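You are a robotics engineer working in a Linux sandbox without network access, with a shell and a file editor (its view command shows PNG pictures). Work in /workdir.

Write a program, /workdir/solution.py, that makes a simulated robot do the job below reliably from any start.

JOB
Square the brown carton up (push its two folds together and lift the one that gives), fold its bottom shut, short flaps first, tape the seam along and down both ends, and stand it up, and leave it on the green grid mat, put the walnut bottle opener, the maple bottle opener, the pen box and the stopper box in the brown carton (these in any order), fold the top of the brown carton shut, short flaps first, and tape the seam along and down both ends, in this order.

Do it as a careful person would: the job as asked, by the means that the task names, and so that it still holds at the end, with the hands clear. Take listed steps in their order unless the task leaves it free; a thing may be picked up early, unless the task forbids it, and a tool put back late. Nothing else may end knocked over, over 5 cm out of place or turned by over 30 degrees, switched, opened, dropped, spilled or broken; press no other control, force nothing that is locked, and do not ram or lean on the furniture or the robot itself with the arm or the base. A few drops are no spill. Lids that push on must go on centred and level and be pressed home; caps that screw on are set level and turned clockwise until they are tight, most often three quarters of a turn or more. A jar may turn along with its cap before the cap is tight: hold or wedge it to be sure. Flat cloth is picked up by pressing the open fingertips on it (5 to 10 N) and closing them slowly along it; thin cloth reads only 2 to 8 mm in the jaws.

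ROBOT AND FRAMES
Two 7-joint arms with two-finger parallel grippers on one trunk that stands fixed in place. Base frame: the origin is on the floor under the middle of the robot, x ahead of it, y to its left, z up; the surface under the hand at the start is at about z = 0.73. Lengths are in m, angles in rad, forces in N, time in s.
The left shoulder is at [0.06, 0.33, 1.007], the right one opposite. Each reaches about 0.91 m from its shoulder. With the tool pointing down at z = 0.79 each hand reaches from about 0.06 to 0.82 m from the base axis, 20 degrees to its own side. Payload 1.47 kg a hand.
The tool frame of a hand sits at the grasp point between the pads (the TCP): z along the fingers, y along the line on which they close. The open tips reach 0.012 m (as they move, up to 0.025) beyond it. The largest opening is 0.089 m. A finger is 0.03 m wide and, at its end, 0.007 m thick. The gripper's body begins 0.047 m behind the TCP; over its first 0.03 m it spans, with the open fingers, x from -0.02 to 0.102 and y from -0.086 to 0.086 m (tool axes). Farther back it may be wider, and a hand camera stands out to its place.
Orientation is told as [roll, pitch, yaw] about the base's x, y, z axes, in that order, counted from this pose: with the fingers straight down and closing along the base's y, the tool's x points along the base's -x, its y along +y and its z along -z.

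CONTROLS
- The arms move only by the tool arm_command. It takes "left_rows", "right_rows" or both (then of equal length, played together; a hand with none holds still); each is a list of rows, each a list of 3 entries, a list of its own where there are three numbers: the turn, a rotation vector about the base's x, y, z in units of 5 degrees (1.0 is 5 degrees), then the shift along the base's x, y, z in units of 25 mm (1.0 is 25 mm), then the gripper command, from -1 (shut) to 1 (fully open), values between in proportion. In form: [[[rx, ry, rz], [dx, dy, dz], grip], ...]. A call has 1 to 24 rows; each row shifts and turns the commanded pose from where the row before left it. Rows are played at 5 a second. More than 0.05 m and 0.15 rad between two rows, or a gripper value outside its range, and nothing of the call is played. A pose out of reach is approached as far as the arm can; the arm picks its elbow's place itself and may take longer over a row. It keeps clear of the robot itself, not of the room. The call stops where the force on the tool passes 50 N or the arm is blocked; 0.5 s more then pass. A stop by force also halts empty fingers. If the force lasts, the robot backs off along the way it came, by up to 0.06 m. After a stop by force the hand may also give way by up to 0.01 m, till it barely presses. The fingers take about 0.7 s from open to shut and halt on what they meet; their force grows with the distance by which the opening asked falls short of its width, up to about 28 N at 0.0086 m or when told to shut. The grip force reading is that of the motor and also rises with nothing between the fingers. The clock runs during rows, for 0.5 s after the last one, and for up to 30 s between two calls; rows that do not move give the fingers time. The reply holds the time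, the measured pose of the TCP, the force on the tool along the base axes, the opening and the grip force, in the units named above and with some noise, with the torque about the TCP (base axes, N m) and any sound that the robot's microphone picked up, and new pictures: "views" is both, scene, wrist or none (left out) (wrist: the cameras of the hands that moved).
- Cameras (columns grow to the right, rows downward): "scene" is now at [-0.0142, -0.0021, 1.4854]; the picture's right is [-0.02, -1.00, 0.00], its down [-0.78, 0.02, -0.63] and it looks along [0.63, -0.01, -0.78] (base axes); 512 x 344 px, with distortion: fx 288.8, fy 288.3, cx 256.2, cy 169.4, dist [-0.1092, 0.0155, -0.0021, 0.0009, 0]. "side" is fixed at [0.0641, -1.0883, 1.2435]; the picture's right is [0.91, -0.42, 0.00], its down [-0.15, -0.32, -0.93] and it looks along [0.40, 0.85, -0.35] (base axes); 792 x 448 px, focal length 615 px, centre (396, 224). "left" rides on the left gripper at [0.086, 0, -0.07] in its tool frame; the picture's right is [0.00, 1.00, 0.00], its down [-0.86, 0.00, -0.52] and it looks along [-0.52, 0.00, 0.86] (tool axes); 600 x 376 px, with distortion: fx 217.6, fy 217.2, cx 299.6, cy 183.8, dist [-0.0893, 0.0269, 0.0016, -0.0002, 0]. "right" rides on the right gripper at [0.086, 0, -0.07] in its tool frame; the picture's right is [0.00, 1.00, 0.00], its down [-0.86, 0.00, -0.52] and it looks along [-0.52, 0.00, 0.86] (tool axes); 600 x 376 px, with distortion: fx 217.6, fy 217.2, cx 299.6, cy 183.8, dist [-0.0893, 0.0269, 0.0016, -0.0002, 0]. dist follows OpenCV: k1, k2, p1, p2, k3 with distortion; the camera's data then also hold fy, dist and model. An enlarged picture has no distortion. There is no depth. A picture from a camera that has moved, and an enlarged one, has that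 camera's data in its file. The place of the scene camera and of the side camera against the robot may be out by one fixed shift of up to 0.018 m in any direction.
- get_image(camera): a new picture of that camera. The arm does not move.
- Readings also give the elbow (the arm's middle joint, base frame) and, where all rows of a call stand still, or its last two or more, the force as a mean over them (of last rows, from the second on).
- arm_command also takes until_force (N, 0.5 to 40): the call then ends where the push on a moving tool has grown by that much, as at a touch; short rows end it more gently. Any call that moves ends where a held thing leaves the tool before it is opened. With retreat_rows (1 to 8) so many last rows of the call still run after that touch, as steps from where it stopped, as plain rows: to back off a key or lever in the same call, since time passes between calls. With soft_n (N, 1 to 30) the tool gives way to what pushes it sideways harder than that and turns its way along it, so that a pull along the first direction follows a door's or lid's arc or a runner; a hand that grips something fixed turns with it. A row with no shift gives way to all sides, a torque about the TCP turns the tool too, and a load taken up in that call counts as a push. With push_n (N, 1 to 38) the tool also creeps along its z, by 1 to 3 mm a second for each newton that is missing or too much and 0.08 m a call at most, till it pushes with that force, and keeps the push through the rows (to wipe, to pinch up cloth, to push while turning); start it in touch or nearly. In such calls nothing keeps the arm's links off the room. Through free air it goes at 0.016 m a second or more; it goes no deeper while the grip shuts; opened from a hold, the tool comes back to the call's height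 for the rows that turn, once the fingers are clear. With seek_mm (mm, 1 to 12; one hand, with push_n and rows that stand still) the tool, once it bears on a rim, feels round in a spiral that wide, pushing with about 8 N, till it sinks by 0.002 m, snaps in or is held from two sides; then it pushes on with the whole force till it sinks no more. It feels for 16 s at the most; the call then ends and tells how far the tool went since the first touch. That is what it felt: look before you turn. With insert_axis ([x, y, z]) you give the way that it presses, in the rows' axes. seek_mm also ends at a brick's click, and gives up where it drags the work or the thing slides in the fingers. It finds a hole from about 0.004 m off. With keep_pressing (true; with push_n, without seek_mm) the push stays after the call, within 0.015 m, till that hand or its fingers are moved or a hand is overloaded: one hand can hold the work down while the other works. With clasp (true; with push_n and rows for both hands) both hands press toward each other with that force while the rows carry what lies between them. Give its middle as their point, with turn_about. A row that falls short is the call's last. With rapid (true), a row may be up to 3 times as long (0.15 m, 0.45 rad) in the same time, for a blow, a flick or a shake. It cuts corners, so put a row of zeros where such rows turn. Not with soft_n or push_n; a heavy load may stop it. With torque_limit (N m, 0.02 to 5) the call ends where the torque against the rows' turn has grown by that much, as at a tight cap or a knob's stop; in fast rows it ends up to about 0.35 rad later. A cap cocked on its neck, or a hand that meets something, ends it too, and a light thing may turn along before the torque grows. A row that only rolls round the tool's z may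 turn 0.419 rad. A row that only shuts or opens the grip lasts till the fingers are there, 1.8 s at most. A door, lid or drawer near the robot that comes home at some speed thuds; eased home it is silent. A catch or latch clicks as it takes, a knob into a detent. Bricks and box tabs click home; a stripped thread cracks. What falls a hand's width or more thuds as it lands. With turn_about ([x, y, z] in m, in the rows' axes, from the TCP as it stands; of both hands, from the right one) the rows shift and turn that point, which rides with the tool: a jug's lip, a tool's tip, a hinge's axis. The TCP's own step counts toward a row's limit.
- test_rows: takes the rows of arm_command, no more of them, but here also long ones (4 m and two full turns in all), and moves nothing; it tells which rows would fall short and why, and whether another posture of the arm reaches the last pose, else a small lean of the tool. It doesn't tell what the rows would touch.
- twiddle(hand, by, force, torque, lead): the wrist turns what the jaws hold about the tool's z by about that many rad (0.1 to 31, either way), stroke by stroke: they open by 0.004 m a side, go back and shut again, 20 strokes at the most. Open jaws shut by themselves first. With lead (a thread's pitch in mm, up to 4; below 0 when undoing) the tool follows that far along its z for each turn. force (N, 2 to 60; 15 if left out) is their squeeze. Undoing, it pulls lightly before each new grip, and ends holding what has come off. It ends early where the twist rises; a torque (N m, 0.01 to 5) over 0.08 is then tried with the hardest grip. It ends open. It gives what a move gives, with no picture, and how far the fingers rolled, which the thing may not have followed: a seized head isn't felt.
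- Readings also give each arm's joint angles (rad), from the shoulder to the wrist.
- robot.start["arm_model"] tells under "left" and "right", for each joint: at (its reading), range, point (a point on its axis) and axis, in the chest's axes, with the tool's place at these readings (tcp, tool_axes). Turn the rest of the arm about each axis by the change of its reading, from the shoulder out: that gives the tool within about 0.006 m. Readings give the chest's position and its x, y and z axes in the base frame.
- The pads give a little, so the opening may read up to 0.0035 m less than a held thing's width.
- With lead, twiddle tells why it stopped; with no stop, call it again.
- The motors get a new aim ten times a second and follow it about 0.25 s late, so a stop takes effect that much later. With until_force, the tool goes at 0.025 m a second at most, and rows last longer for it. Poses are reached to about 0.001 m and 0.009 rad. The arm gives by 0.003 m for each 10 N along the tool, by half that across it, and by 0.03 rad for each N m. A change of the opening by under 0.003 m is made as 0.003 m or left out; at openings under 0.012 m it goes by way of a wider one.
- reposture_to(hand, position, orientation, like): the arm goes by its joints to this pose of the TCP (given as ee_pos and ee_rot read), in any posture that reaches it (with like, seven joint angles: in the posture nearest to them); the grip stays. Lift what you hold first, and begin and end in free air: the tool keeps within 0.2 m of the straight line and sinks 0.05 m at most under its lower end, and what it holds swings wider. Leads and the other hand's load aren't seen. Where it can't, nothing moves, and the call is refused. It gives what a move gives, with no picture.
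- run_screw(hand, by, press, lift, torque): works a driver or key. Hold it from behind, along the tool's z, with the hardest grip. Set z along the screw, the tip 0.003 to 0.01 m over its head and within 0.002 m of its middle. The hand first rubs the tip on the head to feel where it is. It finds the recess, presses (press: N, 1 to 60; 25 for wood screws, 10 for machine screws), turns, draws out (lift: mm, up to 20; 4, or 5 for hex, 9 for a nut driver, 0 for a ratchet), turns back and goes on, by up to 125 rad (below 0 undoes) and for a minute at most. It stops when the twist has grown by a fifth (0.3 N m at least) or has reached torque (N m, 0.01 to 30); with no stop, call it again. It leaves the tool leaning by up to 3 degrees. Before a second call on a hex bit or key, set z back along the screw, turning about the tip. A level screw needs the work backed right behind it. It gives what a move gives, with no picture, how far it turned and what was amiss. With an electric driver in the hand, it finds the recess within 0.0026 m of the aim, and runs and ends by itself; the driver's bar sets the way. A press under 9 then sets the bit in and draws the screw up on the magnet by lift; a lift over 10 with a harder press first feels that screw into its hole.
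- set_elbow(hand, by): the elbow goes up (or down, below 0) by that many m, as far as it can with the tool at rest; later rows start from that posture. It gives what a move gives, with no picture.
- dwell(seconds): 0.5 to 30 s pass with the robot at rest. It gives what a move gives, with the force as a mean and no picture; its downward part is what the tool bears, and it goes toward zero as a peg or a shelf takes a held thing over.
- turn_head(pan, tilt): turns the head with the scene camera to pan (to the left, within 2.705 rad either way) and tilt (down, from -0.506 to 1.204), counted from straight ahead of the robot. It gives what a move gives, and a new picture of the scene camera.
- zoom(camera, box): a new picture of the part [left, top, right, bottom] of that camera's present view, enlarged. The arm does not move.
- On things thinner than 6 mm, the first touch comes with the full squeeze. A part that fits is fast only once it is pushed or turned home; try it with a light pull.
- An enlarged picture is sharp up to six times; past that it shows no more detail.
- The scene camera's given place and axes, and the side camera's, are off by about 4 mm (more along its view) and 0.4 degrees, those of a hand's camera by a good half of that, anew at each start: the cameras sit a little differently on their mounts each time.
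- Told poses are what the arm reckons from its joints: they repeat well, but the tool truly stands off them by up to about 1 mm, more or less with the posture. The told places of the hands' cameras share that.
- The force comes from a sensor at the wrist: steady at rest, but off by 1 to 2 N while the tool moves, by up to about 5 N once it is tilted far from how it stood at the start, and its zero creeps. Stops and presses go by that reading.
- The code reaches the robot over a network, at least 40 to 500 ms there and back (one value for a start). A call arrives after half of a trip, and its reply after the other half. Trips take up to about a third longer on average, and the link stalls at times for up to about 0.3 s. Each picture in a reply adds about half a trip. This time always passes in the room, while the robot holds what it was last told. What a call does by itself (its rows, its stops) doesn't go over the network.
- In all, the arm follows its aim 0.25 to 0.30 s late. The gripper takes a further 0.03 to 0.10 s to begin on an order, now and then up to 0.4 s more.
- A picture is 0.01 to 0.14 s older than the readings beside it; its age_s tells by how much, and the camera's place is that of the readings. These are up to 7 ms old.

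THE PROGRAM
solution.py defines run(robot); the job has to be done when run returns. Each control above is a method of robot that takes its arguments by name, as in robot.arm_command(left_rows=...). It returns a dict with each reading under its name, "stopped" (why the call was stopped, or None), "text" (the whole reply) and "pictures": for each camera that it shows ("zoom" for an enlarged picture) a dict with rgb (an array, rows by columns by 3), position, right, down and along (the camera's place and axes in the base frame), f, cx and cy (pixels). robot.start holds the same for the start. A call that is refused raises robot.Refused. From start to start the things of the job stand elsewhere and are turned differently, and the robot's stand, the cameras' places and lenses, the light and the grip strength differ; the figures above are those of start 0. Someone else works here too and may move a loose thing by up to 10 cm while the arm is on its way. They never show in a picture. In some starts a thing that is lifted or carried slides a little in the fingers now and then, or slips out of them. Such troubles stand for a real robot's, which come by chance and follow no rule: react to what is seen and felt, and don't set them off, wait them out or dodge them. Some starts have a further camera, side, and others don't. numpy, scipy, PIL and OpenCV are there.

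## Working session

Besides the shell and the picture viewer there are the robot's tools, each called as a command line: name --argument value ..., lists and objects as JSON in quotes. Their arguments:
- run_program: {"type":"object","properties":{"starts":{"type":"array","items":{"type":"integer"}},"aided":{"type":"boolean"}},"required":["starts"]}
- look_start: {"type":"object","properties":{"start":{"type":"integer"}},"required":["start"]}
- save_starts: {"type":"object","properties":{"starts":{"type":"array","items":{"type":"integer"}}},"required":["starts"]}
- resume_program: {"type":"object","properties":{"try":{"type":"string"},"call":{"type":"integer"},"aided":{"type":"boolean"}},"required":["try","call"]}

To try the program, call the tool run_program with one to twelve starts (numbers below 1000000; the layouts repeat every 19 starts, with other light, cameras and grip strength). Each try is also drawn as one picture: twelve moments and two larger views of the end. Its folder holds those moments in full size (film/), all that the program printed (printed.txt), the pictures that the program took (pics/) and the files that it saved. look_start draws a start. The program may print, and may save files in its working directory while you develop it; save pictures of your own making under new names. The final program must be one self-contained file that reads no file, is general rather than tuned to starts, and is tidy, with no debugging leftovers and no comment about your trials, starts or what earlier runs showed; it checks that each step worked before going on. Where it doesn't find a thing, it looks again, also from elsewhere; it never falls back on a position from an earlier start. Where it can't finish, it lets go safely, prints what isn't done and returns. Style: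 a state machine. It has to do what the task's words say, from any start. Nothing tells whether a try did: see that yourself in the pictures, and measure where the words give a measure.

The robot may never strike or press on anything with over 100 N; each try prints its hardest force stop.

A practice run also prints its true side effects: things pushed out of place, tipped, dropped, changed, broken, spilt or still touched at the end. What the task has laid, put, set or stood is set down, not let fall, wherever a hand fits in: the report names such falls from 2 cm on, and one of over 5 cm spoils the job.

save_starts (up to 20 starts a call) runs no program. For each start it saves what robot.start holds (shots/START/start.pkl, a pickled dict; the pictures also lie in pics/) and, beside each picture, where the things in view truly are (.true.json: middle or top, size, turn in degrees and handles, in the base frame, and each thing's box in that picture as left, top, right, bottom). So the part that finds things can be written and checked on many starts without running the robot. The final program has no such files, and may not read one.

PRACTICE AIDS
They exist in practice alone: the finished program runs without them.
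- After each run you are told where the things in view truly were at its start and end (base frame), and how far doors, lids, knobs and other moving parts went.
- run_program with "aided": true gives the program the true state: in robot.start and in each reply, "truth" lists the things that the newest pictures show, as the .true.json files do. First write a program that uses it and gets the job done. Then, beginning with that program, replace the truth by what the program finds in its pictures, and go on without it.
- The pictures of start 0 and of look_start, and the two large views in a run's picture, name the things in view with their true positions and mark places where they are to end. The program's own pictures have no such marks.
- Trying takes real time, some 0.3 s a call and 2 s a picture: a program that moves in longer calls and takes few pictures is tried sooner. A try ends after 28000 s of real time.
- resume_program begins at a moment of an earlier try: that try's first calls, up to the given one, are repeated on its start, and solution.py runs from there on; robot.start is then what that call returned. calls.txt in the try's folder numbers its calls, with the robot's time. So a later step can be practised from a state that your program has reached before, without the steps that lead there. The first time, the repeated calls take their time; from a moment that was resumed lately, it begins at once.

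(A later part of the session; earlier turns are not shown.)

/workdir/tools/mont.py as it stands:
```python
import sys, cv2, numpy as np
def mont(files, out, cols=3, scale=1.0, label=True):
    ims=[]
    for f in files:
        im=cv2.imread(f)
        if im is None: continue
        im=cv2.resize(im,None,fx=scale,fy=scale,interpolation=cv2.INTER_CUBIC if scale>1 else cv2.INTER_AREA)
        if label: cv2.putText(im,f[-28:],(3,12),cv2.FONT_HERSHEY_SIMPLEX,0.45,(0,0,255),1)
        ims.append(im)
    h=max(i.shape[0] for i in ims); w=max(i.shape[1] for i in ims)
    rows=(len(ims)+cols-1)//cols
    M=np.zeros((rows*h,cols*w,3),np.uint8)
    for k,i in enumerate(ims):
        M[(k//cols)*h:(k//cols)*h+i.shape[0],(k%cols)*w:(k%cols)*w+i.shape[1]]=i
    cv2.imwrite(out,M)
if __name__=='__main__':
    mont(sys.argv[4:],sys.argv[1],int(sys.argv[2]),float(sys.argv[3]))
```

```bash
cd /workdir && cat src/a_base.py src/b_things.py src/c_eyes.py
```

```text
"""Squares, tapes, fills and closes a carton with two arms and a tape gun."""
import cv2
import numpy as np
from scipy.spatial.transform import Rotation

DEG = np.pi / 180
EX, EY, EZ = np.eye(3)
HANDS = ('left', 'right')
SIDE = {'left': 1, 'right': -1}
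HAND_DOWN = np.diag([-1.0, 1.0, -1.0])
WIDEST = 0.089
FINGER_HALF = 0.015
TABLE = 0.73

# The carton, between the middles of its boards.
HALF_LONG, HALF_WIDE, HALF_HIGH, FLAP, BOARD = 0.1118, 0.077, 0.048, 0.076, 0.0036
WORK_YAW = 15
MAT_HALF = (0.15, 0.225)

# The tape gun in its own frame: x from the handle to the nose, z up as it lies.
GUN_HEIGHT = 0.029
GUN_GRASP = np.array([-0.055, -0.017, 0.005])
GUN_ROLLER = np.array([0.141, -0.051, 0.0])
ROLLER_RADIUS = 0.012


class Trouble(Exception):
    """A step did not go as planned."""


# ---------------------------------------------------------------- geometry

def vec(*numbers):
    return np.array(numbers, float)


def unit(v):
    return np.asarray(v, float) / np.linalg.norm(v)


def sin(degrees):
    return np.sin(degrees * DEG)


def cos(degrees):
    return np.cos(degrees * DEG)


def turn(axis, degrees):
    return Rotation.from_rotvec(np.asarray(axis, float) * degrees * DEG).as_matrix()


def turn_vector(rotation):
    return Rotation.from_matrix(rotation).as_rotvec()


def tool(along, camera):
    """The hand's axes, with its fingers along one direction and its camera toward another."""
    z = unit(along)
    x = unit(camera - z * (camera @ z))
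    return np.column_stack([x, np.cross(z, x), z])


def leaning(camera, toward, degrees):
    """A hand that points down, with its wrist leaning toward a level direction."""
    return turn(unit(np.cross(EZ, toward)), degrees) @ tool(-EZ, camera)


def tip_reach(width):
    """How far the fingertips stand beyond the TCP at an opening."""
    return np.interp(width, [0, 0.03, 0.05, 0.07, WIDEST], [0.025, 0.025, 0.023, 0.019, 0.012])


class Place:
    """A level frame: where a thing is and how it is turned."""

    def __init__(self, x, y, z, yaw, shear=90.0):
        self.point, self.yaw, self.shear = vec(x, y, z), yaw, shear
        self.axes = turn(EZ, yaw)
        self.ex, self.ey, _ = self.axes.T

    def at(self, x, y, z):
        return self.point + self.axes @ vec(x, y, z)


# ---------------------------------------------------------------- motion

class Chain:
    """The kinematics of one arm, used to pick postures that keep clear of the joints' limits."""

    def __init__(self, model, chest, chest_axes):
        self.zero = np.array(model['at'])
        self.low, self.high = np.array(model['range']).T
        self.points = chest + np.array(model['point']) @ chest_axes
        self.axes = np.array(model['axis']) @ chest_axes
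        self.tcp = chest + np.array(model['tcp']) @ chest_axes
        self.tool = (np.array(model['tool_axes']) @ chest_axes).T

    def forward(self, joints):
        turns = Rotation.from_rotvec(self.axes * (joints - self.zero)[:, None]).as_matrix()
        rotation, shift, points, axes = np.eye(3), np.zeros(3), [], []
        for point, axis, turned in zip(self.points, self.axes, turns):
            points.append(rotation @ point + shift)
            axes.append(rotation @ axis)
            shift, rotation = shift + rotation @ (point - turned @ point), rotation @ turned
        tcp = rotation @ self.tcp + shift
        return tcp, rotation @ self.tool, np.vstack([np.cross(axes, tcp - points).T, 0.3 * np.array(axes).T])

    def room(self, joints):
        return np.minimum(joints - self.low, self.high - joints).min()

    def solve(self, point, axes, seed):
        """The joint angles near the seed that reach a pose, eased off their limits; None if there are none."""
        joints = np.clip(seed, self.low, self.high)
        for count in range(60):
            tcp, rotation, jacobian = self.forward(joints)
            error = np.r_[point - tcp, 0.3 * turn_vector(axes @ rotation.T)]
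            if count >= 15 and np.linalg.norm(error) < 3e-4:
                return joints
            inverse = jacobian.T @ np.linalg.inv(jacobian @ jacobian.T + 1e-4 * np.eye(6))
            ease = (np.exp(5 * (self.low - joints)) - np.exp(5 * (joints - self.high))) * (count < 15)
            step = inverse @ (error - jacobian @ ease) + ease
            joints = np.clip(joints + step * min(1, 0.3 / (np.abs(step).max() + 1e-9)), self.low, self.high)
        return None


class Aim:
    """A waypoint of a hand; what is left out stays as it is."""

    def __init__(self, point=None, axes=None, width=None, rows=1):
        self.point, self.axes, self.width, self.rows = point, axes, width, rows


class Arms:
    """Keeps the commanded poses of the hands and turns waypoints into rows."""

    def __init__(self, robot):
        self.robot = robot
        self.reading = robot.start
        chest = np.array(robot.start['chest position']), np.array(robot.start['chest axes'])
        self.chain = {hand: Chain(robot.start['arm_model'][hand], *chest) for hand in HANDS}
        self.point, self.axes = {}, {}
        self.opening = {hand: self.width(hand) for hand in HANDS}
        for hand in HANDS:
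            self.sync(hand)

    def pose(self, hand):
        turned = Rotation.from_euler('xyz', self.reading[hand + '_ee_rot']).as_matrix()
        return np.array(self.reading[hand + '_ee_pos']), turned @ HAND_DOWN

    def force(self, hand):
        return np.array(self.reading[hand + '_ft_force'])

    def width(self, hand):
        return self.reading[hand + '_gripper_width']

    def joints(self, hand):
        return np.array(self.reading[hand + '_joint angles'])

    def sync(self, hand):
        self.point[hand], self.axes[hand] = self.pose(hand)

    def _rows(self, paths, step, swing):
        """Cuts the paths into rows; each row comes with the state that it ends in."""
        state = {hand: (self.point[hand], self.axes[hand], self.opening[hand]) for hand in paths}
        rows = {hand: [] for hand in paths}
        for index in range(max(map(len, paths.values()))):
            legs, count = {}, 1
            for hand, path in paths.items():
                aim = path[index] if index < len(path) else Aim()
                point, axes, width = state[hand]
                shift = np.zeros(3) if aim.point is None else aim.point - point
                twist = np.zeros(3) if aim.axes is None else turn_vector(aim.axes @ axes.T)
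                legs[hand] = shift, twist, width if aim.width is None else aim.width
                length = max(np.linalg.norm(shift) / step, np.linalg.norm(twist) / swing)
                count = max(count, aim.rows, int(np.ceil(length - 1e-6)))
            for hand, (shift, twist, width) in legs.items():
                grip = float(np.clip(2 * width / WIDEST - 1, -1, 1))
                row = [(twist / count / (5 * DEG)).tolist(), (shift / count / 0.025).tolist(), grip]
                for _ in range(count):
                    point, axes, _ = state[hand]
                    state[hand] = point + shift / count, turn(twist, 1 / count / DEG) @ axes, width
                    rows[hand].append((row, state[hand]))
        return rows

    def move(self, step=0.04, swing=0.12, rest=0, touch=None, **paths):
        """Runs each named hand through its waypoints. Tells whether a touch ended the move."""
        paths = {hand: list(path) for hand, path in paths.items()}
        if rest:
            longest = max(map(len, paths.values()))
            for path in paths.values():
                path += [Aim()] * (longest - len(path)) + [Aim(rows=rest)]
        rows = self._rows(paths, step, swing)
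        options = {} if touch is None else {'until_force': touch}
        for first in range(0, max(map(len, rows.values())), 24):
            part = {hand: rows[hand][first:first + 24] for hand in rows}
            try:
                self.reading = self.robot.arm_command(
                    **{hand + '_rows': [row for row, _ in part[hand]] for hand in part}, **options)
            except self.robot.Refused as refusal:
                raise Trouble(f'a move was refused: {refusal}')
            for hand in part:
                self.point[hand], self.axes[hand], self.opening[hand] = part[hand][-1][1]
            if self.reading['stopped']:
                for hand in HANDS:
                    self.sync(hand)
                if touch is not None:
                    return True
                raise Trouble(f"a move was stopped: {self.reading['stopped']}")
            for hand in part:
                self._check_arrival(hand)
        return False

    def _check_arrival(self, hand):
        slack = 0.005 + 0.0008 * np.linalg.norm(self.force(hand))
        miss = np.linalg.norm(self.pose(hand)[0] - self.point[hand])
        if miss > slack:
            self.sync(hand)
            if miss > 0.03:
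                raise Trouble(f'the {hand} hand fell short by {miss:.3f} m')

    def go(self, hand, *path, **options):
        return self.move(**{hand: path}, **options)

    def shift(self, hand, by, **options):
        return self.go(hand, Aim(self.point[hand] + by), **options)

    def swing_to(self, hand, point, axes, like):
        """Goes by the joints to a pose in free air, in the posture nearest to the given one."""
        angles = Rotation.from_matrix(axes @ HAND_DOWN).as_euler('xyz')
        solved = self.chain[hand].solve(point, axes, np.array(like))
        like = like if solved is None else solved
        try:
            self.reading = self.robot.reposture_to(
                hand=hand, position=point.tolist(), orientation=angles.tolist(), like=[float(q) for q in like])
        except self.robot.Refused as refusal:
            raise Trouble(f'a change of posture was refused: {refusal}')
        self.sync(hand)
        if self.reading['stopped']:
            raise Trouble(f"a change of posture was stopped: {self.reading['stopped']}")

    def press(self, hand, way, newtons, free, stiffness, most):
        """Creeps along a direction till the push over the free reading is as asked. Returns the way gone."""
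        gone = 0.0
        for _ in range(14):
            lack = newtons + (self.force(hand) - free) @ way
            if abs(lack) < 0.12 * newtons:
                return gone
            step = np.clip(lack / stiffness, -0.004, 0.004)
            gone += step
            if gone > most:
                break
            self.shift(hand, step * way, rest=2)
        raise Trouble(f'the {hand} hand found nothing to press on')


GUN_HOLD = tool(-EZ, -EX)
GOODS = {
    'stopper box': (0.095, 0.044, 0.038),
    'walnut bottle opener': (0.128, 0.048, 0.022),
    'maple bottle opener': (0.128, 0.048, 0.022),
    'pen box': (0.15, 0.04, 0.026),
}


def outline(place, size):
    return [place.at(i * size[0] / 2, j * size[1] / 2, 0) for i, j in ((1, 1), (-1, 1), (-1, -1), (1, -1))]


class Eyes:
    pass
```

```bash
cd /workdir && cat src/d_job.py dev.py
```

```text
# ---------------------------------------------------------------- the job

POSTURE = {
    'park': {'left': [-0.3, 0.0, 0.0, 2.1, 0.0, 1.0, -0.6], 'right': [0.3, 0.0, 0.0, 2.1, 0.0, 1.0, 0.6]},
    'fold': {'left': [0.5, 0.6, 0.1, 1.6, 0.0, 0.9, 2.2], 'right': [0.0, 0.4, 0.0, 1.9, 0.0, 0.9, -1.5]},
    'upend': [0.87, 0.18, 0.22, 2.35, -2.35, 0.72, 1.31],
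    'pinch': {'left': [0.3, 0.6, 0.3, 1.3, 0.0, 0.9, 0.8], 'right': [0.0, 0.4, 0.0, 1.5, 0.0, 1.1, 0.0]},
    'gun': [-0.3, 0.3, 0.0, 1.8, 0.0, 0.9, 2.5],
    'tape': [-1.3, 0.5, 1.0, 2.2, -0.8, -0.9, 0.5],
    'clasp': {'left': [1.17, 0.86, -1.04, 1.94, 1.96, 1.58, 0.86], 'right': [0.12, 1.07, -0.98, 1.42, 1.54, 2.12, 0.61]},
}
PARK = {'left': vec(0.36, 0.52, 1.12), 'right': vec(0.36, -0.56, 1.12)}


class Job:
    """The state machine: each state is a method that returns the name of the next one."""

    def __init__(self, robot):
        self.robot = robot
        self.arms = Arms(robot)
        self.eyes = Eyes(robot, self.arms)
        self.mat = self.work = self.box = self.gun_home = None
        self.goods = {}
        self.upright = False

    def park(self, hand):
        self.arms.swing_to(hand, PARK[hand], tool(-EZ, EX), POSTURE['park'][hand])

    # -- looking round

    def survey(self):
        for hand in HANDS:
            self.park(hand)
        self.mat, self.goods, self.gun_home = self.eyes.table()
        return 'square'

    def goods_edge(self):
        """The y of the goods' rightmost corner."""
        return min(corner[1] for name, place in self.goods.items() for corner in outline(place, GOODS[name]))

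    # -- squaring

    def square(self):
        arms, mat = self.arms, self.mat.point
        flat = self.eyes.flat_carton()
        fold = {'left': flat.at(0, 0.11, 0), 'right': flat.at(0, -0.26, 0)}
        out = {hand: SIDE[hand] * flat.ey for hand in HANDS}
        for hand in HANDS:
            arms.swing_to(hand, fold[hand] + 0.02 * out[hand] + 0.17 * EZ, tool(-EZ, out[hand]), POSTURE['fold'][hand])
        arms.move(**{hand: [Aim(fold[hand] + 0.021 * out[hand] + 0.09 * EZ, width=0.05)] for hand in HANDS})
        arms.move(step=0.012, **{hand: [Aim(fold[hand] + 0.021 * out[hand] + 0.025 * EZ)] for hand in HANDS})
        arms.shift('left', -0.003 * out['left'])
        if not arms.shift('right', -0.026 * out['right'], step=0.001, touch=4):
            raise Trouble('the folds were not where they were seen')
        arms.shift('right', -0.005 * out['right'], rest=2)

        contact = vec(-0.015, 0, 0.018)
        axes = dict(arms.axes)
        offset = {hand: arms.point[hand] + axes[hand] @ contact - fold[hand] for hand in HANDS}
        corner = flat.at(0, -0.11, 0)
        stage = vec(np.clip(0.54, mat[0] - 0.08, mat[0] + 0.02),
                    min(self.goods_edge() - 0.065, max(0.0, mat[1] + 0.11)) - 0.22, TABLE)

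        def hold(opened, raised, lean, carried):
            """Both hands at the folds, with the carton opened and its front wall raised about their corner."""
            yaw = turn(EZ, -flat.yaw * carried)
            along, pivot = yaw @ flat.ey, corner + (stage - corner) * carried
            left = pivot + yaw @ offset['left'] + 0.22 * (cos(raised) * along + sin(raised) * EZ)
            right = pivot + yaw @ offset['right'] + 0.15 * (sin(opened - raised) * EZ - cos(opened - raised) * along)
            left_axes, right_axes = turn(np.cross(EZ, along), lean) @ yaw @ axes['left'], yaw @ axes['right']
            return Aim(left - left_axes @ contact, left_axes), Aim(right - right_axes @ contact, right_axes)

        keys = vec([0, 0, 0, 0], [30, 30, 4, 0], [38, 38, 6, 0.1], [60, 40, 10, 0.6], [90, 45, 10, 1],
                   [115, 52, 10, 1], [105, 42, 14, 1], [98, 25, 22, 1], [95, 8, 24, 1])
        for begin, end in zip(keys, keys[1:]):
            count = int(np.abs((end - begin) * [1, 1, 1, 40]).max() / 2.5) + 1
            left, right = zip(*(hold(*key) for key in np.linspace(begin, end, count + 1)[1:]))
            arms.move(left=left, right=right)
        arms.shift('right', -0.06 * EY, step=0.004)
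        arms.shift('left', 0.025 * EY, step=0.003)
        arms.move(left=[Aim(arms.point['left'] + vec(0, 0.03, 0.12)), Aim(arms.point['left'] + vec(-0.05, 0.12, 0.25))],
                  right=[Aim(arms.point['right'] + vec(0, -0.03, 0.08)), Aim(arms.point['right'] + vec(0, -0.1, 0.15))])
        self.park('right')
        self.box = Place(stage[0], stage[1] + 0.11, TABLE, 0, 60)
        return 'upend'

    def upend(self):
        """Takes the lying carton by its upper bottom flap and stands it on its top flaps."""
        arms = self.arms
        box = self.eyes.lying_carton(self.box)
        hinge = box.at(-HALF_HIGH, 0.02 - HALF_WIDE * cos(box.shear), 0.15 * sin(box.shear) + 0.005)

        def pitched(degrees):
            return box.axes @ turn(EY, degrees) @ turn(EZ, -35) @ tool(EX, -EY)

        flap = hinge + box.axes @ vec(-0.064, 0, 0.003)
        raised = hinge + box.axes @ turn(EY, 25) @ vec(-0.064, 0, 0)
        ahead = pitched(25)[:, 2]
        arms.swing_to('left', flap - 0.08 * ahead + 0.05 * EZ, pitched(25), POSTURE['upend'])
        arms.go('left', Aim(flap - 0.06 * ahead, width=0.08), Aim(flap), step=0.02)
        arms.go('left', *(Aim(flap + (raised - flap) * k, width=0.08 * (1 - k), rows=2) for k in (0.25, 0.5, 0.75, 1)),
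                rest=4)
        x = 0.06 + max(0.0, self.mat.point[0] - 0.06 - box.point[0])
        y = 0.04 - HALF_WIDE * cos(box.shear)
        arms.go('left', Aim(raised + 0.02 * box.ex + 0.07 * EZ, pitched(45)), Aim(box.at(x - 0.02, y, 0.27), pitched(80)),
                Aim(box.at(x + 0.005, y, 0.27), pitched(100)), step=0.01, swing=0.05)
        arms.go('left', Aim(box.at(x + 0.005, y, 0.249)), Aim(box.at(x, y, 0.239), pitched(90)), step=0.005, swing=0.05)
        arms.go('left', Aim(width=0.04, rows=4), Aim(box.at(x, y + 0.05, 0.30)), Aim(box.at(x - 0.05, y + 0.25, 0.33)), step=0.025)
        centre = box.at(x - HALF_WIDE * sin(box.shear), y - 0.02, HALF_HIGH + FLAP)
        self.box = Place(*centre, box.yaw, box.shear)
        return 'overfold'

    def overfold(self):
        """Bends the upright creases past square, so that they stay so, and sets the carton at the work place."""
        arms, mat = self.arms, self.mat.point
        box = self.eyes.standing_carton(self.box)

        def hold(place, lift):
            axes = turn(EZ, place.shear - 90) @ tool(-EZ, place.ex)
            return {hand: Aim(place.at(0, SIDE[hand] * HALF_LONG, 0.101 + lift), axes) for hand in HANDS}

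        for hand, aim in hold(box, 0.085).items():
            arms.swing_to(hand, aim.point, aim.axes, POSTURE['pinch'][hand])
        arms.move(step=0.02, **{hand: [Aim(width=0.05, rows=2), aim, Aim(width=0, rows=5)] for hand, aim in hold(box, 0).items()})
        work = Place(np.clip(0.55, mat[0] - 0.04, mat[0] + 0.04),
                     np.clip(-0.15, mat[1] - 0.04, min(mat[1] + 0.09, self.goods_edge() - 0.145)), box.point[2], WORK_YAW)
        keys = [hold(box, 0.01)] + [hold(Place(*box.point, box.yaw, shear), 0.01) for shear in (140, 90)]
        keys += [hold(Place(*(box.point + (work.point - box.point) * k), box.yaw + (work.yaw - box.yaw) * k), 0.01)
                 for k in np.linspace(0.2, 1, 5)]
        arms.move(step=0.015, swing=0.06, **{hand: [key[hand] for key in keys] for hand in HANDS})
        arms.move(step=0.005, **{hand: [aim, Aim(width=0.04, rows=4)] for hand, aim in hold(work, 0).items()})
        arms.move(step=0.02, **{hand: [aim] for hand, aim in hold(work, 0.06).items()})
        self.work = self.box = work
        return 'short_flaps'

    # -- flaps

    def short_flaps(self):
        """Folds both short flaps against each other; the right hand's open fingers end holding both down."""
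        arms = self.arms
        box = self.box = self.eyes.standing_carton(self.box)

        def on_flap(side, x, angle, radius, gap):
            """A point over the outer face of a short flap."""
            gap += BOARD / 2
            return box.at(x, side * (HALF_LONG - radius * sin(angle) + gap * cos(angle)),
                          HALF_HIGH - 0.004 + radius * cos(angle) + gap * sin(angle))

        def left(angle, radius=0.0, gap=0.0):
            lean = np.interp(angle, [40, 90], [20, 38])
            axes = leaning(box.ey, box.ey, lean)
            tip = on_flap(1, 0.018, angle, radius + 0.038, gap + FINGER_HALF * abs(cos(angle + lean)))
            return Aim(tip - tip_reach(0) * axes[:, 2], axes, 0)

        def right(angle, radius=0.0, gap=0.0):
            tip = on_flap(-1, 0.018, angle, radius + 0.0665, gap)
            return Aim(tip + WIDEST / 2 * box.ey + tip_reach(WIDEST) * EZ, tool(-EZ, box.ex), WIDEST)

        arms.move(left=[Aim(box.at(0.018, HALF_LONG + 0.07, 0.19)), left(0, 0.06, 0.02)], right=[right(0, 0.05, 0.015)])
        arms.move(left=[left(0, 0, 0.015)], right=[right(0, 0, 0.015)], step=0.02)
        both = np.linspace(0, 55, 12)
        arms.move(left=[left(a) for a in both], right=[right(a) for a in both])
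        arms.go('left', *(left(a) for a in np.linspace(60, 96, 8)))
        arms.go('right', *(right(a) for a in np.linspace(60, 93, 8)), rest=2)
        arms.go('left', Aim(arms.point['left'] + 0.02 * EZ + 0.01 * box.ey), Aim(box.at(0.0, HALF_LONG + 0.06, 0.15)), step=0.02)
        return 'long_flaps'

    def crease(self, hand, angle, back=0.0, width=None):
        """A hand at the end of a long flap: the left hand takes the near one, the right hand the far one."""
        side, box = SIDE[hand], self.box
        roll = turn(box.ey, side * angle)
        axes = roll @ leaning(side * box.ey, side * box.ey, 57)
        point = box.at(-side * HALF_WIDE, side * 0.106, HALF_HIGH) + roll @ (0.064 * EZ)
        return Aim(point - back * axes[:, 2], axes, width)

    def long_flaps(self):
        """Creases each long flap with a pinch, then shuts both with the left hand's fingers astride the seam."""
        arms, box = self.arms, self.box
        for hand in HANDS:
            if hand == 'right':
                arms.go(hand, Aim(arms.point[hand] + 0.11 * EZ), self.crease(hand, 0, 0.1, 0.04), step=0.03)
            arms.go(hand, self.crease(hand, 0, 0.06, 0.04), self.crease(hand, 0), Aim(width=0, rows=4), step=0.02)
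            arms.go(hand, *(self.crease(hand, angle) for angle in np.linspace(5, 68, 14)))
        arms.move(**{hand: [self.crease(hand, angle) for angle in np.linspace(63, 42, 5)] for hand in HANDS})
        arms.move(step=0.02, **{hand: [Aim(width=0.03, rows=3), self.crease(hand, 42, 0.08)] for hand in HANDS})
        arms.move(**{hand: [Aim(box.at(0, SIDE[hand] * 0.24, 0.2), leaning(box.ex, SIDE[hand] * box.ey, 20))] for hand in HANDS})
        return 'shut'

    def shut(self):
        arms = self.arms
        box = self.box = self.eyes.standing_carton(self.box)
        axes = leaning(-box.ey, box.ey, 40)

        def astride(angle, lift=0.0):
            width = min(WIDEST, 2 * (HALF_WIDE - 0.057 * sin(angle) + BOARD / 2 * cos(angle)))
            tips = box.at(0, 0.075, HALF_HIGH + 0.057 * cos(angle) + BOARD / 2 * sin(angle) + lift)
            return Aim(tips - axes @ vec(-0.015, 0, tip_reach(width)), axes, width)

        arms.go('left', Aim(box.at(0, 0.2, 0.2), axes, WIDEST), astride(36, 0.04), rest=2)
        free = arms.force('left')
        arms.go('left', astride(36), *(astride(angle) for angle in np.linspace(40, 90, 13)), astride(90, -0.007), step=0.015, rest=2)
        arms.press('left', -EZ, 16, free, 1800, 0.015)
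        return 'take_gun'

    # -- tape

    def gun_grasp(self, gun, lift=0.0, width=None):
        return Aim(gun.at(*GUN_GRASP) + lift * EZ, gun.axes @ GUN_HOLD, width)

    def roller(self, along, over, tilt):
        """The right hand's pose that puts the roller at a place in the seam's plane, with the handle leaning ahead."""
        box = self.box
        gun = turn(-box.ex, tilt) @ np.column_stack([-EZ, -box.ey, -box.ex])
        point = box.at(0, along, HALF_HIGH + BOARD / 2 + over)
        return Aim(point + gun @ (GUN_GRASP - GUN_ROLLER), gun @ GUN_HOLD)

    def take_gun(self):
        arms = self.arms
        above = self.gun_grasp(self.gun_home, 0.16)
        arms.go('right', Aim(vec(above.point[0] - 0.05, min(above.point[1], self.box.point[1] - 0.28), 1.05)))
        arms.swing_to('right', above.point, above.axes, POSTURE['gun'])
        gun = self.eyes.gun(self.gun_home)
        arms.go('right', self.gun_grasp(gun, 0.05, 0.05), self.gun_grasp(gun), Aim(width=0, rows=5), step=0.02)
        arms.go('right', self.gun_grasp(gun, 0.1), step=0.02)
        return 'first_end'

    def first_end(self):
        arms, box = self.arms, self.box
        wall = -(HALF_LONG + BOARD / 2 + ROLLER_RADIUS)
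        ready = self.roller(wall - 0.17, 1.13 - 0.128 - box.point[2] - HALF_HIGH, -40)
        arms.go('right', Aim(vec(0.55, ready.point[1], 1.08)))
        arms.swing_to('right', ready.point, ready.axes, POSTURE['tape'])
        arms.go('right', self.roller(wall - 0.03, -0.03, -40), step=0.03)
        arms.go('right', self.roller(wall - 0.008, -0.048, -40), step=0.01, rest=3)
        free = arms.force('right')
        pressed = wall - 0.008 + arms.press('right', box.ey, 4.6, free, 900, 0.03)
        edge = pressed - 0.006
        arms.go('right', self.roller(edge + 0.004, -0.002, -25), self.roller(edge + 0.0025, 0.008, -20),
                self.roller(edge + 0.0055, 0.016, -10), self.roller(edge + 0.03, 0.016, 10), step=0.005, swing=0.1, rest=3)
        self.free = arms.force('right')
        self.over = 0.016 - arms.press('right', -EZ, 5.5, self.free, 3000, 0.014)
        self.edge = edge
        arms.go('right', self.roller(-0.04, self.over, 10), step=0.005)
        return 'seam'

    def seam(self):
        arms, box = self.arms, self.box
        arms.shift('left', 0.025 * EZ, step=0.005)
        arms.go('left', Aim(box.at(0, 0.25, 0.17)), Aim(vec(0.55, 0.33, 1.2), leaning(-box.ey, box.ey, 10), 0.045))
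        far = self.edge + 2 * (HALF_LONG + BOARD / 2 + ROLLER_RADIUS)
        path = [self.roller(along, self.over - 0.002 * sin(tilt) ** 2, tilt)
                for along, tilt in zip(np.linspace(-0.04, far - 0.022, 16), np.linspace(10, 65, 16))]
        arms.go('right', *path[1:], step=0.009, rest=2)
        self.far = far
        return 'last_end'

    def last_end(self):
        arms, box, far = self.arms, self.box, self.far
        axes = turn(box.ey, -12) @ leaning(-box.ey, box.ey, 12)
        tips = box.at(0, 0.0, HALF_HIGH + BOARD / 2) - axes @ vec(0, 0, 0.030)
        arms.go('left', Aim(box.at(0, 0.2, 0.31), axes), Aim(box.at(0, 0.07, 0.21)), Aim(tips + 0.05 * EZ), Aim(tips + 0.004 * EZ), rest=3)
        arms.press('left', -EZ, 14, arms.force('left'), 2000, 0.025)
        return 'stop'
"""development harness: logging, truth, state save/restore"""
import sys,os,pickle,json,time,traceback; sys.path.insert(0,'/workdir')
import numpy as np, main as M, lib
from main import *
np.set_printoptions(precision=4,suppress=True,linewidth=220)
CAMS=pickle.load(open('/workdir/shots/0/start.pkl','rb'))
LO,HI=np.array(CAMS['arm_model']['left']['range']).T
SHOWQ=False
class Spy:
    """wraps the robot: counts calls, keeps the truth, logs"""
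    def __init__(s,robot,n0=0):
        s._r=robot; s.start=robot.start; s.Refused=robot.Refused; s.n=n0; s.truth={}; s.seen=set(); s.last=robot.start; s.note(robot.start); s.showq=SHOWQ; s.prev=None; s.log=open('log.txt','w')
    def note(s,r):
        if r.get('truth'): s.seen={t['name'] for t in r['truth']}
        for t in r.get('truth') or []: s.truth[t['name']]=t
        if 'left_ee_pos' in r: s.last=r
    def ang(s):
        T=s.truth
        if 'brown carton' not in T: return ''
        a=' '.join(''.join(w[0] for w in n.split()[2:])[:2]+'%d'%t['now']+('' if n in s.seen else '?') for n,t in sorted(T.items()) if 'now' in t and t['now'] and not n.endswith(('back wall','right wall')) and abs(t['now'])>2.5)
        c=T['brown carton']; a+=' c%s y%s t%s'%(c['centre'],c['yaw'],c['tilt']); k=a.replace('?',''); same=k==getattr(s,'prev',None); s.prev=k; return '' if same else a
    def __getattr__(s,name):
        f=getattr(s._r,name)
        def call(**k):
            s.n+=1
            try: r=f(**k)
            except s.Refused as e:
                print(s.n,name,'REFUSED',e,file=s.log,flush=True); raise
            s.note(r)
            if name in('arm_command','reposture_to','set_elbow'):
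                fr=sys._getframe(1)
                while fr.f_back and not isinstance(fr.f_locals.get('self'),M.Job) and fr.f_code.co_filename.endswith('main.py'): fr=fr.f_back
                o=f"{s.n} {fr.f_code.co_name}:{fr.f_lineno} t{r['clock']:.0f}"
                for h in HANDS:
                    if not(h+'_rows' in k or k.get('hand')==h):
                        if np.linalg.norm(r[h+'_ft_force'])>3: o+=f" {h[0]}{np.linalg.norm(r[h+'_ft_force']):.0f}N"
                    else:
                        q=np.array(r[h+'_joint angles']); m=np.minimum(q-LO,HI-q)
                        o+=f" {h[0].upper()}{np.round(r[h+'_ee_pos'],3).tolist()} F{np.round(r[h+'_ft_force'],1).tolist()} w{r[h+'_gripper_width']*1000:.0f}".replace(', ',' ')
                        if m.min()<0.25: o+=f' !J{m.argmin()+1}={q[m.argmin()]:.2f}'
                        if (name=='reposture_to' and k.get('hand')==h) or (s.showq and h+'_rows' in k): o+=' q'+str(np.round(q,1).tolist()).replace(', ',' ')
                ex=[l[:110] for l in r['text'].split('\n') if l and not l.startswith(('clock','left_','right_','chest','head','left joints','right joints'))]
                print(o,s.ang(),*ex,file=s.log,flush=True)
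            return r
        return call
def tplace(t,flip=False):
    yaw=t['yaw']+(90 if t['size'][1]>t['size'][0] else 0)
    return Place(*t['centre'],yaw)
class TruthEyes:
    def __init__(s,robot,arms): s.r=robot; s.arms=arms
    def look(s,name=None):
        p=s.r.get_image(camera='scene')['pictures']['scene']; return s.r.truth
    def table(s):
        T=s.look()
        for b in([100,100,280,240],[200,100,400,240],[300,80,480,220]): s.r.zoom(camera='scene',box=b)
        if 'red tape gun' not in T:
            for y in(-0.45,-0.55,-0.38):
                s.arms.go('right',Aim(vec(0.6,y,1.0))); s.r.get_image(camera='right')
                if 'red tape gun' in T: break
        return Place(*T['green grid mat']['top'],0),{n:tplace(T[n]) for n in GOODS},Place(*T['red tape gun']['centre'],T['red tape gun']['yaw'])
    def flat_carton(s):
        t=s.r.truth['brown carton']; return Place(*t['centre'][:2],TABLE,t['yaw']+90)
    def lying_carton(s,guess):
        T=s.look(); t=T['brown carton']; return Place(*t['centre'][:2],TABLE,t['yaw']+90,T['brown carton left wall']['now'])
    def standing_carton(s,guess,**k):
        T=s.look(); l,r=(np.array(T[f'brown carton {h} wall']['centre']) for h in HANDS)
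        if (l-r)[1]<0: l,r=r,l
        d=l-r; c=(l+r)/2
        return Place(*c,np.degrees(np.arctan2(d[1],d[0]))-90,T['brown carton left wall']['now'])
    def gun(s,guess):
        s.r.get_image(camera='right'); t=s.r.truth['red tape gun']; return Place(*t['centre'],t['yaw'])
    def good(s,name,guess):
        s.r.get_image(camera='left'); return tplace(s.r.truth[name])
def snap(job,name,pt=None,rad=0.2,cam='side'):
    pt=job.box.point+0.04*EZ if pt is None else pt
    c=CAMS['pictures'][cam]; u=lib.proj(c,pt); d=(pt-c['position'])@c['along']; k=c['f']*rad/d; H,W=c['rgb'].shape[:2]
    try: lib.save(job.robot.zoom(camera=cam,box=[int(b) for b in(max(0,u[0]-k*W/H),max(0,u[1]-k),min(W,u[0]+k*W/H),min(H,u[1]+k))])['pictures']['zoom'],name)
    except job.robot.Refused: pass
SKIP=('robot','arms','eyes')
def drive(robot,resume=None,state='survey',until='stop',truth=True,snaps=True,after=None):
    mem=pickle.load(open(resume,'rb')) if resume else None
    spy=Spy(robot,mem['n'] if mem else 0)
    if truth: M.Eyes=TruthEyes
    if mem: spy.start=dict(mem['start'],**{k:v for k,v in robot.start.items() if k!='pictures'}); spy.start.update({k:v for k,v in mem['reading'].items() if k not in robot.start})
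    job=M.Job(spy)
    if mem:
        job.__dict__.update(mem['job']); job.arms.point,job.arms.axes,job.arms.opening=mem['arms']; state=mem['state']; spy.truth={**mem['truth'],**spy.truth}
        job.eyes.__dict__.update(mem.get('eyes',{}))
    t0=time.time()
    try:
        while state not in(until,'stop'):
            pickle.dump(dict(n=spy.n,state=state,job={k:v for k,v in job.__dict__.items() if k not in SKIP},arms=(job.arms.point,job.arms.axes,job.arms.opening),truth=spy.truth,
                eyes={k:v for k,v in job.eyes.__dict__.items() if k not in('robot','r','arms')},
                reading={k:v for k,v in job.arms.reading.items() if k!='pictures'},start={k:v for k,v in spy.start.items() if k!='pictures'}),open(f'm{spy.n:03d}_{state}.pkl','wb'))
            print(f'{spy.n}:{state}',end=' '); print('==',state,file=spy.log)
            old=state; state=getattr(job,state)()
            if snaps and job.box is not None: snap(job,f's{spy.n:03d}_{old}')
        if after: after(job)
    except Trouble as e:
        print('TROUBLE',e); print('TROUBLE',e,file=spy.log); snap(job,'s999',job.mat.point+0.15*EZ,0.3)
    except Exception: traceback.print_exc(file=sys.stdout)
    spy.log.close(); print('real',round(time.time()-t0))
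    return job
```

```bash
cd /workdir && ls runs | tail -5 && ls runs/033_start0 runs/033_start0/film | head -50 && cat tools/lg && tools/lg | head -40
```

```text
029_start2
030_start0
031_start0
032_start0
033_start0
runs/033_start0:
calls.txt
film
film.png
log.txt
m046_short_flaps.pkl
m054_long_flaps.pkl
pics
printed.txt
s053_short_flaps.json
s053_short_flaps.png
s999.json
s999.png
solution.py

runs/033_start0/film:
00_119s.png
01_120s.png
02_120s.png
03_129s.png
04_129s.png
05_137s.png
06_137s.png
07_145s.png
08_145s.png
09_154s.png
10_154s.png
11_157s.png
#!/bin/bash
# print log of the last (or given) run, optionally from a pattern on
d=${D:-$(ls -d /workdir/runs/* | tail -1)}
if [ -n "$1" ]; then sed -n "/== $1/,\$p" $d/log.txt | cut -c1-${W:-220}; else cut -c1-${W:-220} $d/log.txt; fi
== short_flaps
48 short_flaps:432 t124 L[0.527 0.006 1.019] F[-0.1 0.4 0.7] w0 q[0.3 0.1 0.2 1.8 0.3 0.9 2.2] R[0.589 -0.225 1.027] F[0.1 0.4 0.0] w89 q[0.3 0.2 -0.2 1.6 0.0 1.3 -0.1] bb-2 lw89 c[0.475, -0.169, 0.854] y-75.0 t90
49 short_flaps:433 t126 L[0.527 0.001 0.959] F[-0.2 0.3 0.0] w0 q[0.3 0.2 0.2 1.9 0.3 0.8 2.2] R[0.589 -0.225 0.977] F[0.1 0.7 0.1] w89 q[0.3 0.2 -0.1 1.7 0.0 1.2 -0.1] 
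50 short_flaps:435 t129 L[0.543 -0.054 0.945] F[-0.4 0.0 -0.2] w0 q[0.3 0.3 0.3 1.9 0.3 0.7 2.2] R[0.571 -0.157 0.95] F[0.0 0.4 0.0] w89 q[0.4 0.2 -0.1 1.8 0.0 1.1 0.0] bb-2 lw82 rb16 c[0.485, -0.199, 0.854] y-76.0 t90
51 short_flaps:436 t131 L[0.545 -0.06 0.925] F[0.1 0.3 -0.1] w0 q[0.1 0.3 0.5 2.0 0.7 0.4 1.9] bb-2 lw81 rb16 c[0.486, -0.206, 0.854] y-75.0 t90
52 short_flaps:437 t134 l3N R[0.571 -0.145 0.914] F[1.3 -2.8 8.3] w89 q[0.4 0.3 -0.1 1.8 0.0 1.0 0.1] bb-3 lb-10 lw80 rb16 c[0.522, -0.228, 0.869] y-60.0 t91
53 short_flaps:438 t137 L[0.505 0.017 1.002] F[-0.3 0.0 0.0] w0 q[0.0 -0.0 0.5 2.2 0.8 0.7 1.8] r7N bb-3 lb-10 lw80 rb16 c[0.517, -0.224, 0.87] y-62.0 t91
== long_flaps
55 long_flaps:455 t141 L[0.447 -0.067 0.965] F[-2.3 0.7 1.2] w0 q[0.2 0.0 0.5 2.3 1.7 0.5 1.1] r6N bb-3 lb-9 lw81 rb16 c[0.513, -0.223, 0.869] y-64.0 t91
56 long_flaps:456 t145 L[0.503 -0.052 0.926] F[-4.3 0.0 1.5] w0 q[-0.0 0.6 0.4 1.9 1.3 1.3 2.0] r4N bb3 bt5 lw105 rb16 c[0.491, -0.198, 0.869] y-100.0 t88
57 long_flaps:454 t150 R[0.673 -0.313 1.021] F[-0.1 1.2 -0.2] w40 q[-0.3 1.0 -0.0 0.6 0.9 2.0 1.2] bt5? lw92 rb16 c[0.496, -0.185, 0.854] y-97.0 t90
58 long_flaps:455 t154 R[0.654 -0.232 0.977] F[1.7 0.3 15.8] w34 q[-0.1 0.7 -0.1 1.2 0.9 1.7 1.0] bb-3 bt5? lw103 rb16 c[0.495, -0.185, 0.86] y-97.0 t92
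59 long_flaps:456 t156 R[0.619 -0.236 0.972] F[-0.7 2.3 9.6] w33 q[-0.2 0.4 -0.0 1.8 1.1 1.4 0.3] bb-25 bt-7 lw68 rb48 c[0.417, -0.276, 0.868] y-48.0 t87 stopped in row 9 (right hand): the held thing left the tool; the c
TROUBLE a move was stopped: stopped in row 9 (right hand): the held thing left the tool; the commanded pose is now the measured one
```

View /workdir/start0/pics/000_scene.png

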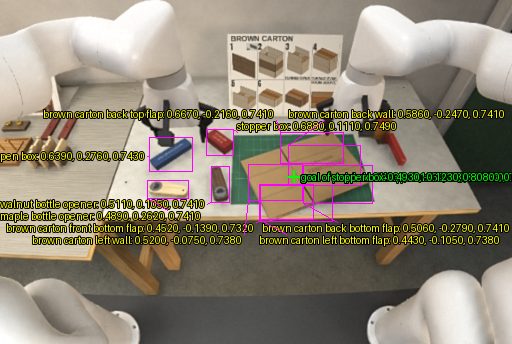

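```bash
cd /workdir && python3 tools/mont.py tmp/m.png 3 1 runs/033_start0/film/02_120s.png runs/033_start0/film/03_129s.png runs/033_start0/film/05_137s.png && D=runs/031_start0 tools/lg short_flaps | head -24; D=runs/032_start0 tools/lg short_flaps | head -24
```

```text
== short_flaps
48 short_flaps:389 t124 L[0.499 -0.001 1.015] F[-0.5 0.4 0.2] w0 R[0.596 -0.223 1.02] F[-0.1 -0.1 0.0] w89 bb-2 bt1? ft1? lb0 lt-1 lw90 rb0 rt0 c[0.476, -0.169, 0.854] y-75.0 t90
49 short_flaps:390 t126 L[0.5 -0.007 0.975] F[-0.2 0.2 -0.2] w0 R[0.597 -0.222 0.97] F[-0.1 0.7 0.2] w89 bb-2 bt1? ft1? lb0 lt-1 lw90 rb0 rt0 c[0.476, -0.169, 0.854] y-75.0 t90
50 short_flaps:392 t129 L[0.517 -0.065 0.952] F[-0.4 3.4 2.9] w0 R[0.59 -0.159 0.947] F[0.8 -3.2 1.4] w89 bb-2 bt1 ft1? lb51 lt-1 lw90 rb52 rt0? c[0.483, -0.173, 0.854] y-71.0 t90
51 short_flaps:393 t131 L[0.516 -0.064 0.914] F[-0.3 -0.7 6.7] w0 bb-2 bt1? ft0 lb121 lt-1 lw90 rb52 rt0? c[0.483, -0.173, 0.854] y-71.0 t90
52 short_flaps:394 t134 R[0.589 -0.137 0.91] F[0.6 -1.3 3.3] w89 bb-2 bt0 ft0? lb122 lt-1 lw88 rb92 rt0? c[0.486, -0.17, 0.854] y-69.0 t90
53 short_flaps:395 t137 L[0.494 0.014 1.004] F[-0.3 0.4 -0.3] w0 bb-2 bt0 ft0? lb92 lt-1? lw87 rb91 rt0 c[0.483, -0.163, 0.854] y-70.0 t90
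== long_flaps
55 long_flaps:412 t141 L[0.451 -0.068 0.966] F[2.2 2.0 0.2] w4 bb-2 bt0 fb0 ft0? lb92 lt-1? lw88 rb91 rt0 c[0.48, -0.162, 0.854] y-73.0 t90
56 long_flaps:413 t145 L[0.507 -0.055 0.927] F[1.5 1.3 1.7] w4 bb-2 bt-2 fb67 ft0? lb92 lt-1 lw89 rb92 rt0? c[0.478, -0.166, 0.854] y-74.0 t90
57 long_flaps:411 t150 R[0.671 -0.302 1.031] F[-0.2 1.3 -0.5] w40 bb-2 bt-2? fb67 ft1 lb88 lt-1 lw89 rb88 rt0? c[0.477, -0.166, 0.854] y-74.0 t90
58 long_flaps:412 t153 R[0.651 -0.227 0.965] F[1.7 1.2 -0.5] w4 bb0 bt-2? fb67 ft1 lb88 lt-1 lw89 rb88 rt0? c[0.475, -0.166, 0.854] y-75.0 t90
59 long_flaps:413 t157 R[0.594 -0.242 0.927] F[1.7 1.8 2.7] w4 bb67 bt-2? fb68 ft1? lb88 lt-1 lw89 rb88 rt0 c[0.475, -0.165, 0.854] y-75.0 t90
60 long_flaps:414 t159 L[0.49 -0.06 0.951] F[-1.3 0.4 0.0] w4 R[0.611 -0.238 0.95] F[1.3 0.8 1.0] w4 bb40 bt-2? fb40 ft1? lb86 lt-1 lw89 rb86 rt0 c[0.475, -0.165, 0.854] y-75.0 t90
61 long_flaps:415 t162 L[0.506 0.008 0.991] F[0.5 0.1 0.0] w30 R[0.594 -0.305 0.99] F[0.4 1.1 0.0] w30 bb32 bt-2? fb36 ft1? lb85 lt-1 lw89 rb85 rt0 c[0.475, -0.165, 0.854] y-75.0 t90
62 long_flaps:416 t166 L[0.49 0.083 1.053] F[0.2 0.4 -0.1] w30 R[0.611 -0.381 1.053] F[0.5 0.8 -0.3] w30 bb32 bt-2? fb36 ft1? lb85 lt-1 lw89 rb85 rt0 c[0.475, -0.165, 0.854] y-75.0 t90
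== shut
65 shut:429 t172 L[0.533 -0.076 1.008] F[0.0 0.5 -0.2] w89 bb32 bt0 fb36 ft1? lb85 lt-1 lw89 rb85 rt0? c[0.475, -0.165, 0.854] y-75.0 t90
66 shut:431 t177 L[0.532 -0.07 0.94] F[0.4 -0.6 10.1] w39 bb80 bt1 fb81 lb89 lt-1 lw89 rb89 rt0? c[0.476, -0.166, 0.854] y-75.0 t90
67 shut:432 t178 L[0.532 -0.07 0.938] F[0.7 -0.8 9.5] w39 bb82 bt1 fb83 lb89 lt-1 lw89 rb89 rt0? c[0.476, -0.166, 0.854] y-75.0 t90
68 shut:432 t180 L[0.532 -0.07 0.936] F[0.1 -0.3 9.2] w39 bb84 bt1 fb85 lb89 lt-1 lw89 rb89 rt0? c[0.476, -0.166, 0.854] y-75.0 t90
69 shut:432 t181 L[0.532 -0.07 0.935] F[1.0 -0.7 8.8] w39 bb85 bt1 fb86 lb89 lt-1 lw89 rb89 rt0? c[0.476, -0.166, 0.854] y-75.0 t90
70 shut:432 t183 L[0.532 -0.07 0.933] F[0.0 -0.8 8.7] w39 bb88 bt1 fb88 lb89 lt-1 lw89 rb89 rt0? c[0.476, -0.166, 0.854] y-75.0 t90
71 shut:432 t184 L[0.532 -0.07 0.931] F[0.8 -1.1 9.2] w39 bb89 bt1 fb90 ft0 lb89 lt-1 lw89 rb89 rt0? c[0.476, -0.166, 0.854] y-75.0 t90
== short_flaps
48 short_flaps:390 t124 L[0.495 -0.002 1.015] F[0.0 0.5 0.3] w0 R[0.601 -0.221 1.02] F[0.0 0.2 -0.1] w89 bb-2 bt1? ft1? lt-1 lw89 rb0 rt0 c[0.475, -0.169, 0.854] y-75.0 t90
49 short_flaps:391 t126 L[0.496 -0.007 0.975] F[-0.2 0.3 0.2] w0 R[0.601 -0.221 0.97] F[0.2 0.5 0.0] w89 bb-2 bt1? ft1? lt-1 lw89 rb0 rt0 c[0.475, -0.169, 0.854] y-75.0 t90
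50 short_flaps:393 t129 L[0.514 -0.072 0.956] F[-0.6 3.2 2.6] w0 R[0.586 -0.16 0.95] F[0.5 -3.1 5.7] w89 bb-5 bt1 fb-4 ft1? lb51 lt-1 lw97 rb48 rt0? c[0.482, -0.184, 0.854] y-70.0 t90
51 short_flaps:394 t131 L[0.516 -0.075 0.94] F[-6.0 6.0 20.0] w0 bb-12 bt2 fb-4 ft1? lb68 lt-1 lw96 rb49 rt0? c[0.482, -0.183, 0.854] y-70.0 t90
52 short_flaps:395 t134 R[0.58 -0.141 0.912] F[1.5 -1.7 4.1] w89 bb-5 bt1 fb-1 ft1? lb90 lt-1 lw92 rb90 rt0? c[0.479, -0.177, 0.854] y-69.0 t90
53 short_flaps:396 t136 L[0.493 0.014 1.004] F[-0.5 0.0 -0.1] w0 bb-5 bt1 fb-1 ft1? lb90 lt-1? lw92 rb90 rt0 c[0.479, -0.177, 0.854] y-69.0 t90
== long_flaps
55 long_flaps:413 t141 L[0.449 -0.069 0.966] F[-2.0 2.9 0.6] w4 bb-5 bt0 fb0 ft0 lb89 lt-1? lw92 rb89 rt0? c[0.482, -0.173, 0.854] y-73.0 t90
56 long_flaps:414 t145 L[0.509 -0.053 0.923] F[-1.2 4.0 1.3] w4 bb-5 bt0 fb71 ft0? lb90 lt-1 lw92 rb90 rt0? c[0.482, -0.175, 0.854] y-73.0 t90
57 long_flaps:412 t150 R[0.67 -0.3 1.031] F[-0.6 1.3 -0.4] w40 bb-5 bt0? fb71 ft0 lb87 lt-1 lw92 rb89 rt0? c[0.48, -0.176, 0.854] y-74.0 t90
58 long_flaps:413 t153 R[0.65 -0.227 0.966] F[2.0 0.9 -0.4] w4 bb0 bt0? fb71 ft0 lb87 lt-1 lw92 rb89 rt0? c[0.478, -0.176, 0.854] y-75.0 t90
59 long_flaps:414 t157 R[0.594 -0.245 0.935] F[-1.2 -1.9 26.8] w4 bb65 bt0? fb77 ft0? lb101 lt-1 lw91 rb89 rt0 c[0.481, -0.175, 0.854] y-74.0 t86
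60 long_flaps:415 t159 L[0.491 -0.059 0.952] F[-2.0 2.4 -0.1] w4 R[0.609 -0.24 0.95] F[2.2 -1.6 0.3] w4 bb43 bt0? fb41 ft0? lb88 lt-1 lw91 rb88 rt0 c[0.477, -0.175, 0.856] y-75.0 t91
61 long_flaps:416 t161 L[0.507 0.009 0.988] F[0.2 0.1 0.0] w30 R[0.592 -0.306 0.987] F[-0.1 1.0 -0.2] w30 bb31 bt0? fb39 ft0? lb85 lt-1 lw89 rb85 rt0 c[0.473, -0.171, 0.854] y-75.0 t90
62 long_flaps:417 t166 L[0.488 0.082 1.054] F[0.3 0.4 0.2] w30 R[0.612 -0.379 1.053] F[0.0 0.5 -1.0] w30 bb31 bt0? fb39 ft0? lb85 lt-1 lw89 rb85 rt0 c[0.473, -0.171, 0.854] y-75.0 t90
== shut
65 shut:430 t172 L[0.529 -0.084 1.009] F[-0.3 0.2 0.0] w89 bb31 bt0? fb39 ft0 lb85 lt-1 lw89 rb85 rt0? c[0.473, -0.171, 0.854] y-75.0 t90
66 shut:432 t176 L[0.529 -0.078 0.932] F[1.4 -1.1 9.3] w39 bb88 bt0 fb88 ft0 lb89 lt-1 lw89 rb89 rt0? c[0.472, -0.172, 0.854] y-75.0 t90
67 shut:433 t178 L[0.529 -0.077 0.931] F[-0.5 0.1 11.9] w39 bb89 bt0 fb90 ft0 lb89 lt-1 lw89 rb89 rt0? c[0.472, -0.172, 0.854] y-75.0 t90
68 shut:433 t179 L[0.529 -0.077 0.931] F[-0.3 0.2 14.1] w39 bb90 bt0 fb90 ft0 lb90 lt-1 lw89 rb90 rt0? c[0.472, -0.172, 0.854] y-75.0 t90
== take_gun
70 take_gun:451 t182 L[0.529 -0.077 0.931] F[-1.3 1.4 15.2] w39 R[0.616 -0.504 1.051] F[0.0 0.9 0.0] w30 bb90 bt0 fb90 ft0 lb90 lt-1 lw89 rb90 rt0? c[0.472, -0.172, 0.854] y-75.0 t90
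71 take_gun:452 t184 L[0.529 -0.077 0.931] F[-0.4 0.0 14.1] w39 R[0.667 -0.506 0.924] F[0.3 0.2 0.1] w30 q[-0.5 0.4 0.2 1.7 0.0 0.8 -0.4] bb90 bt0 fb90 ft0? lb90 lt-1 lw89 rb90 rt0? c[0.472, -0.172, 0.854] y-75.0 t90
```

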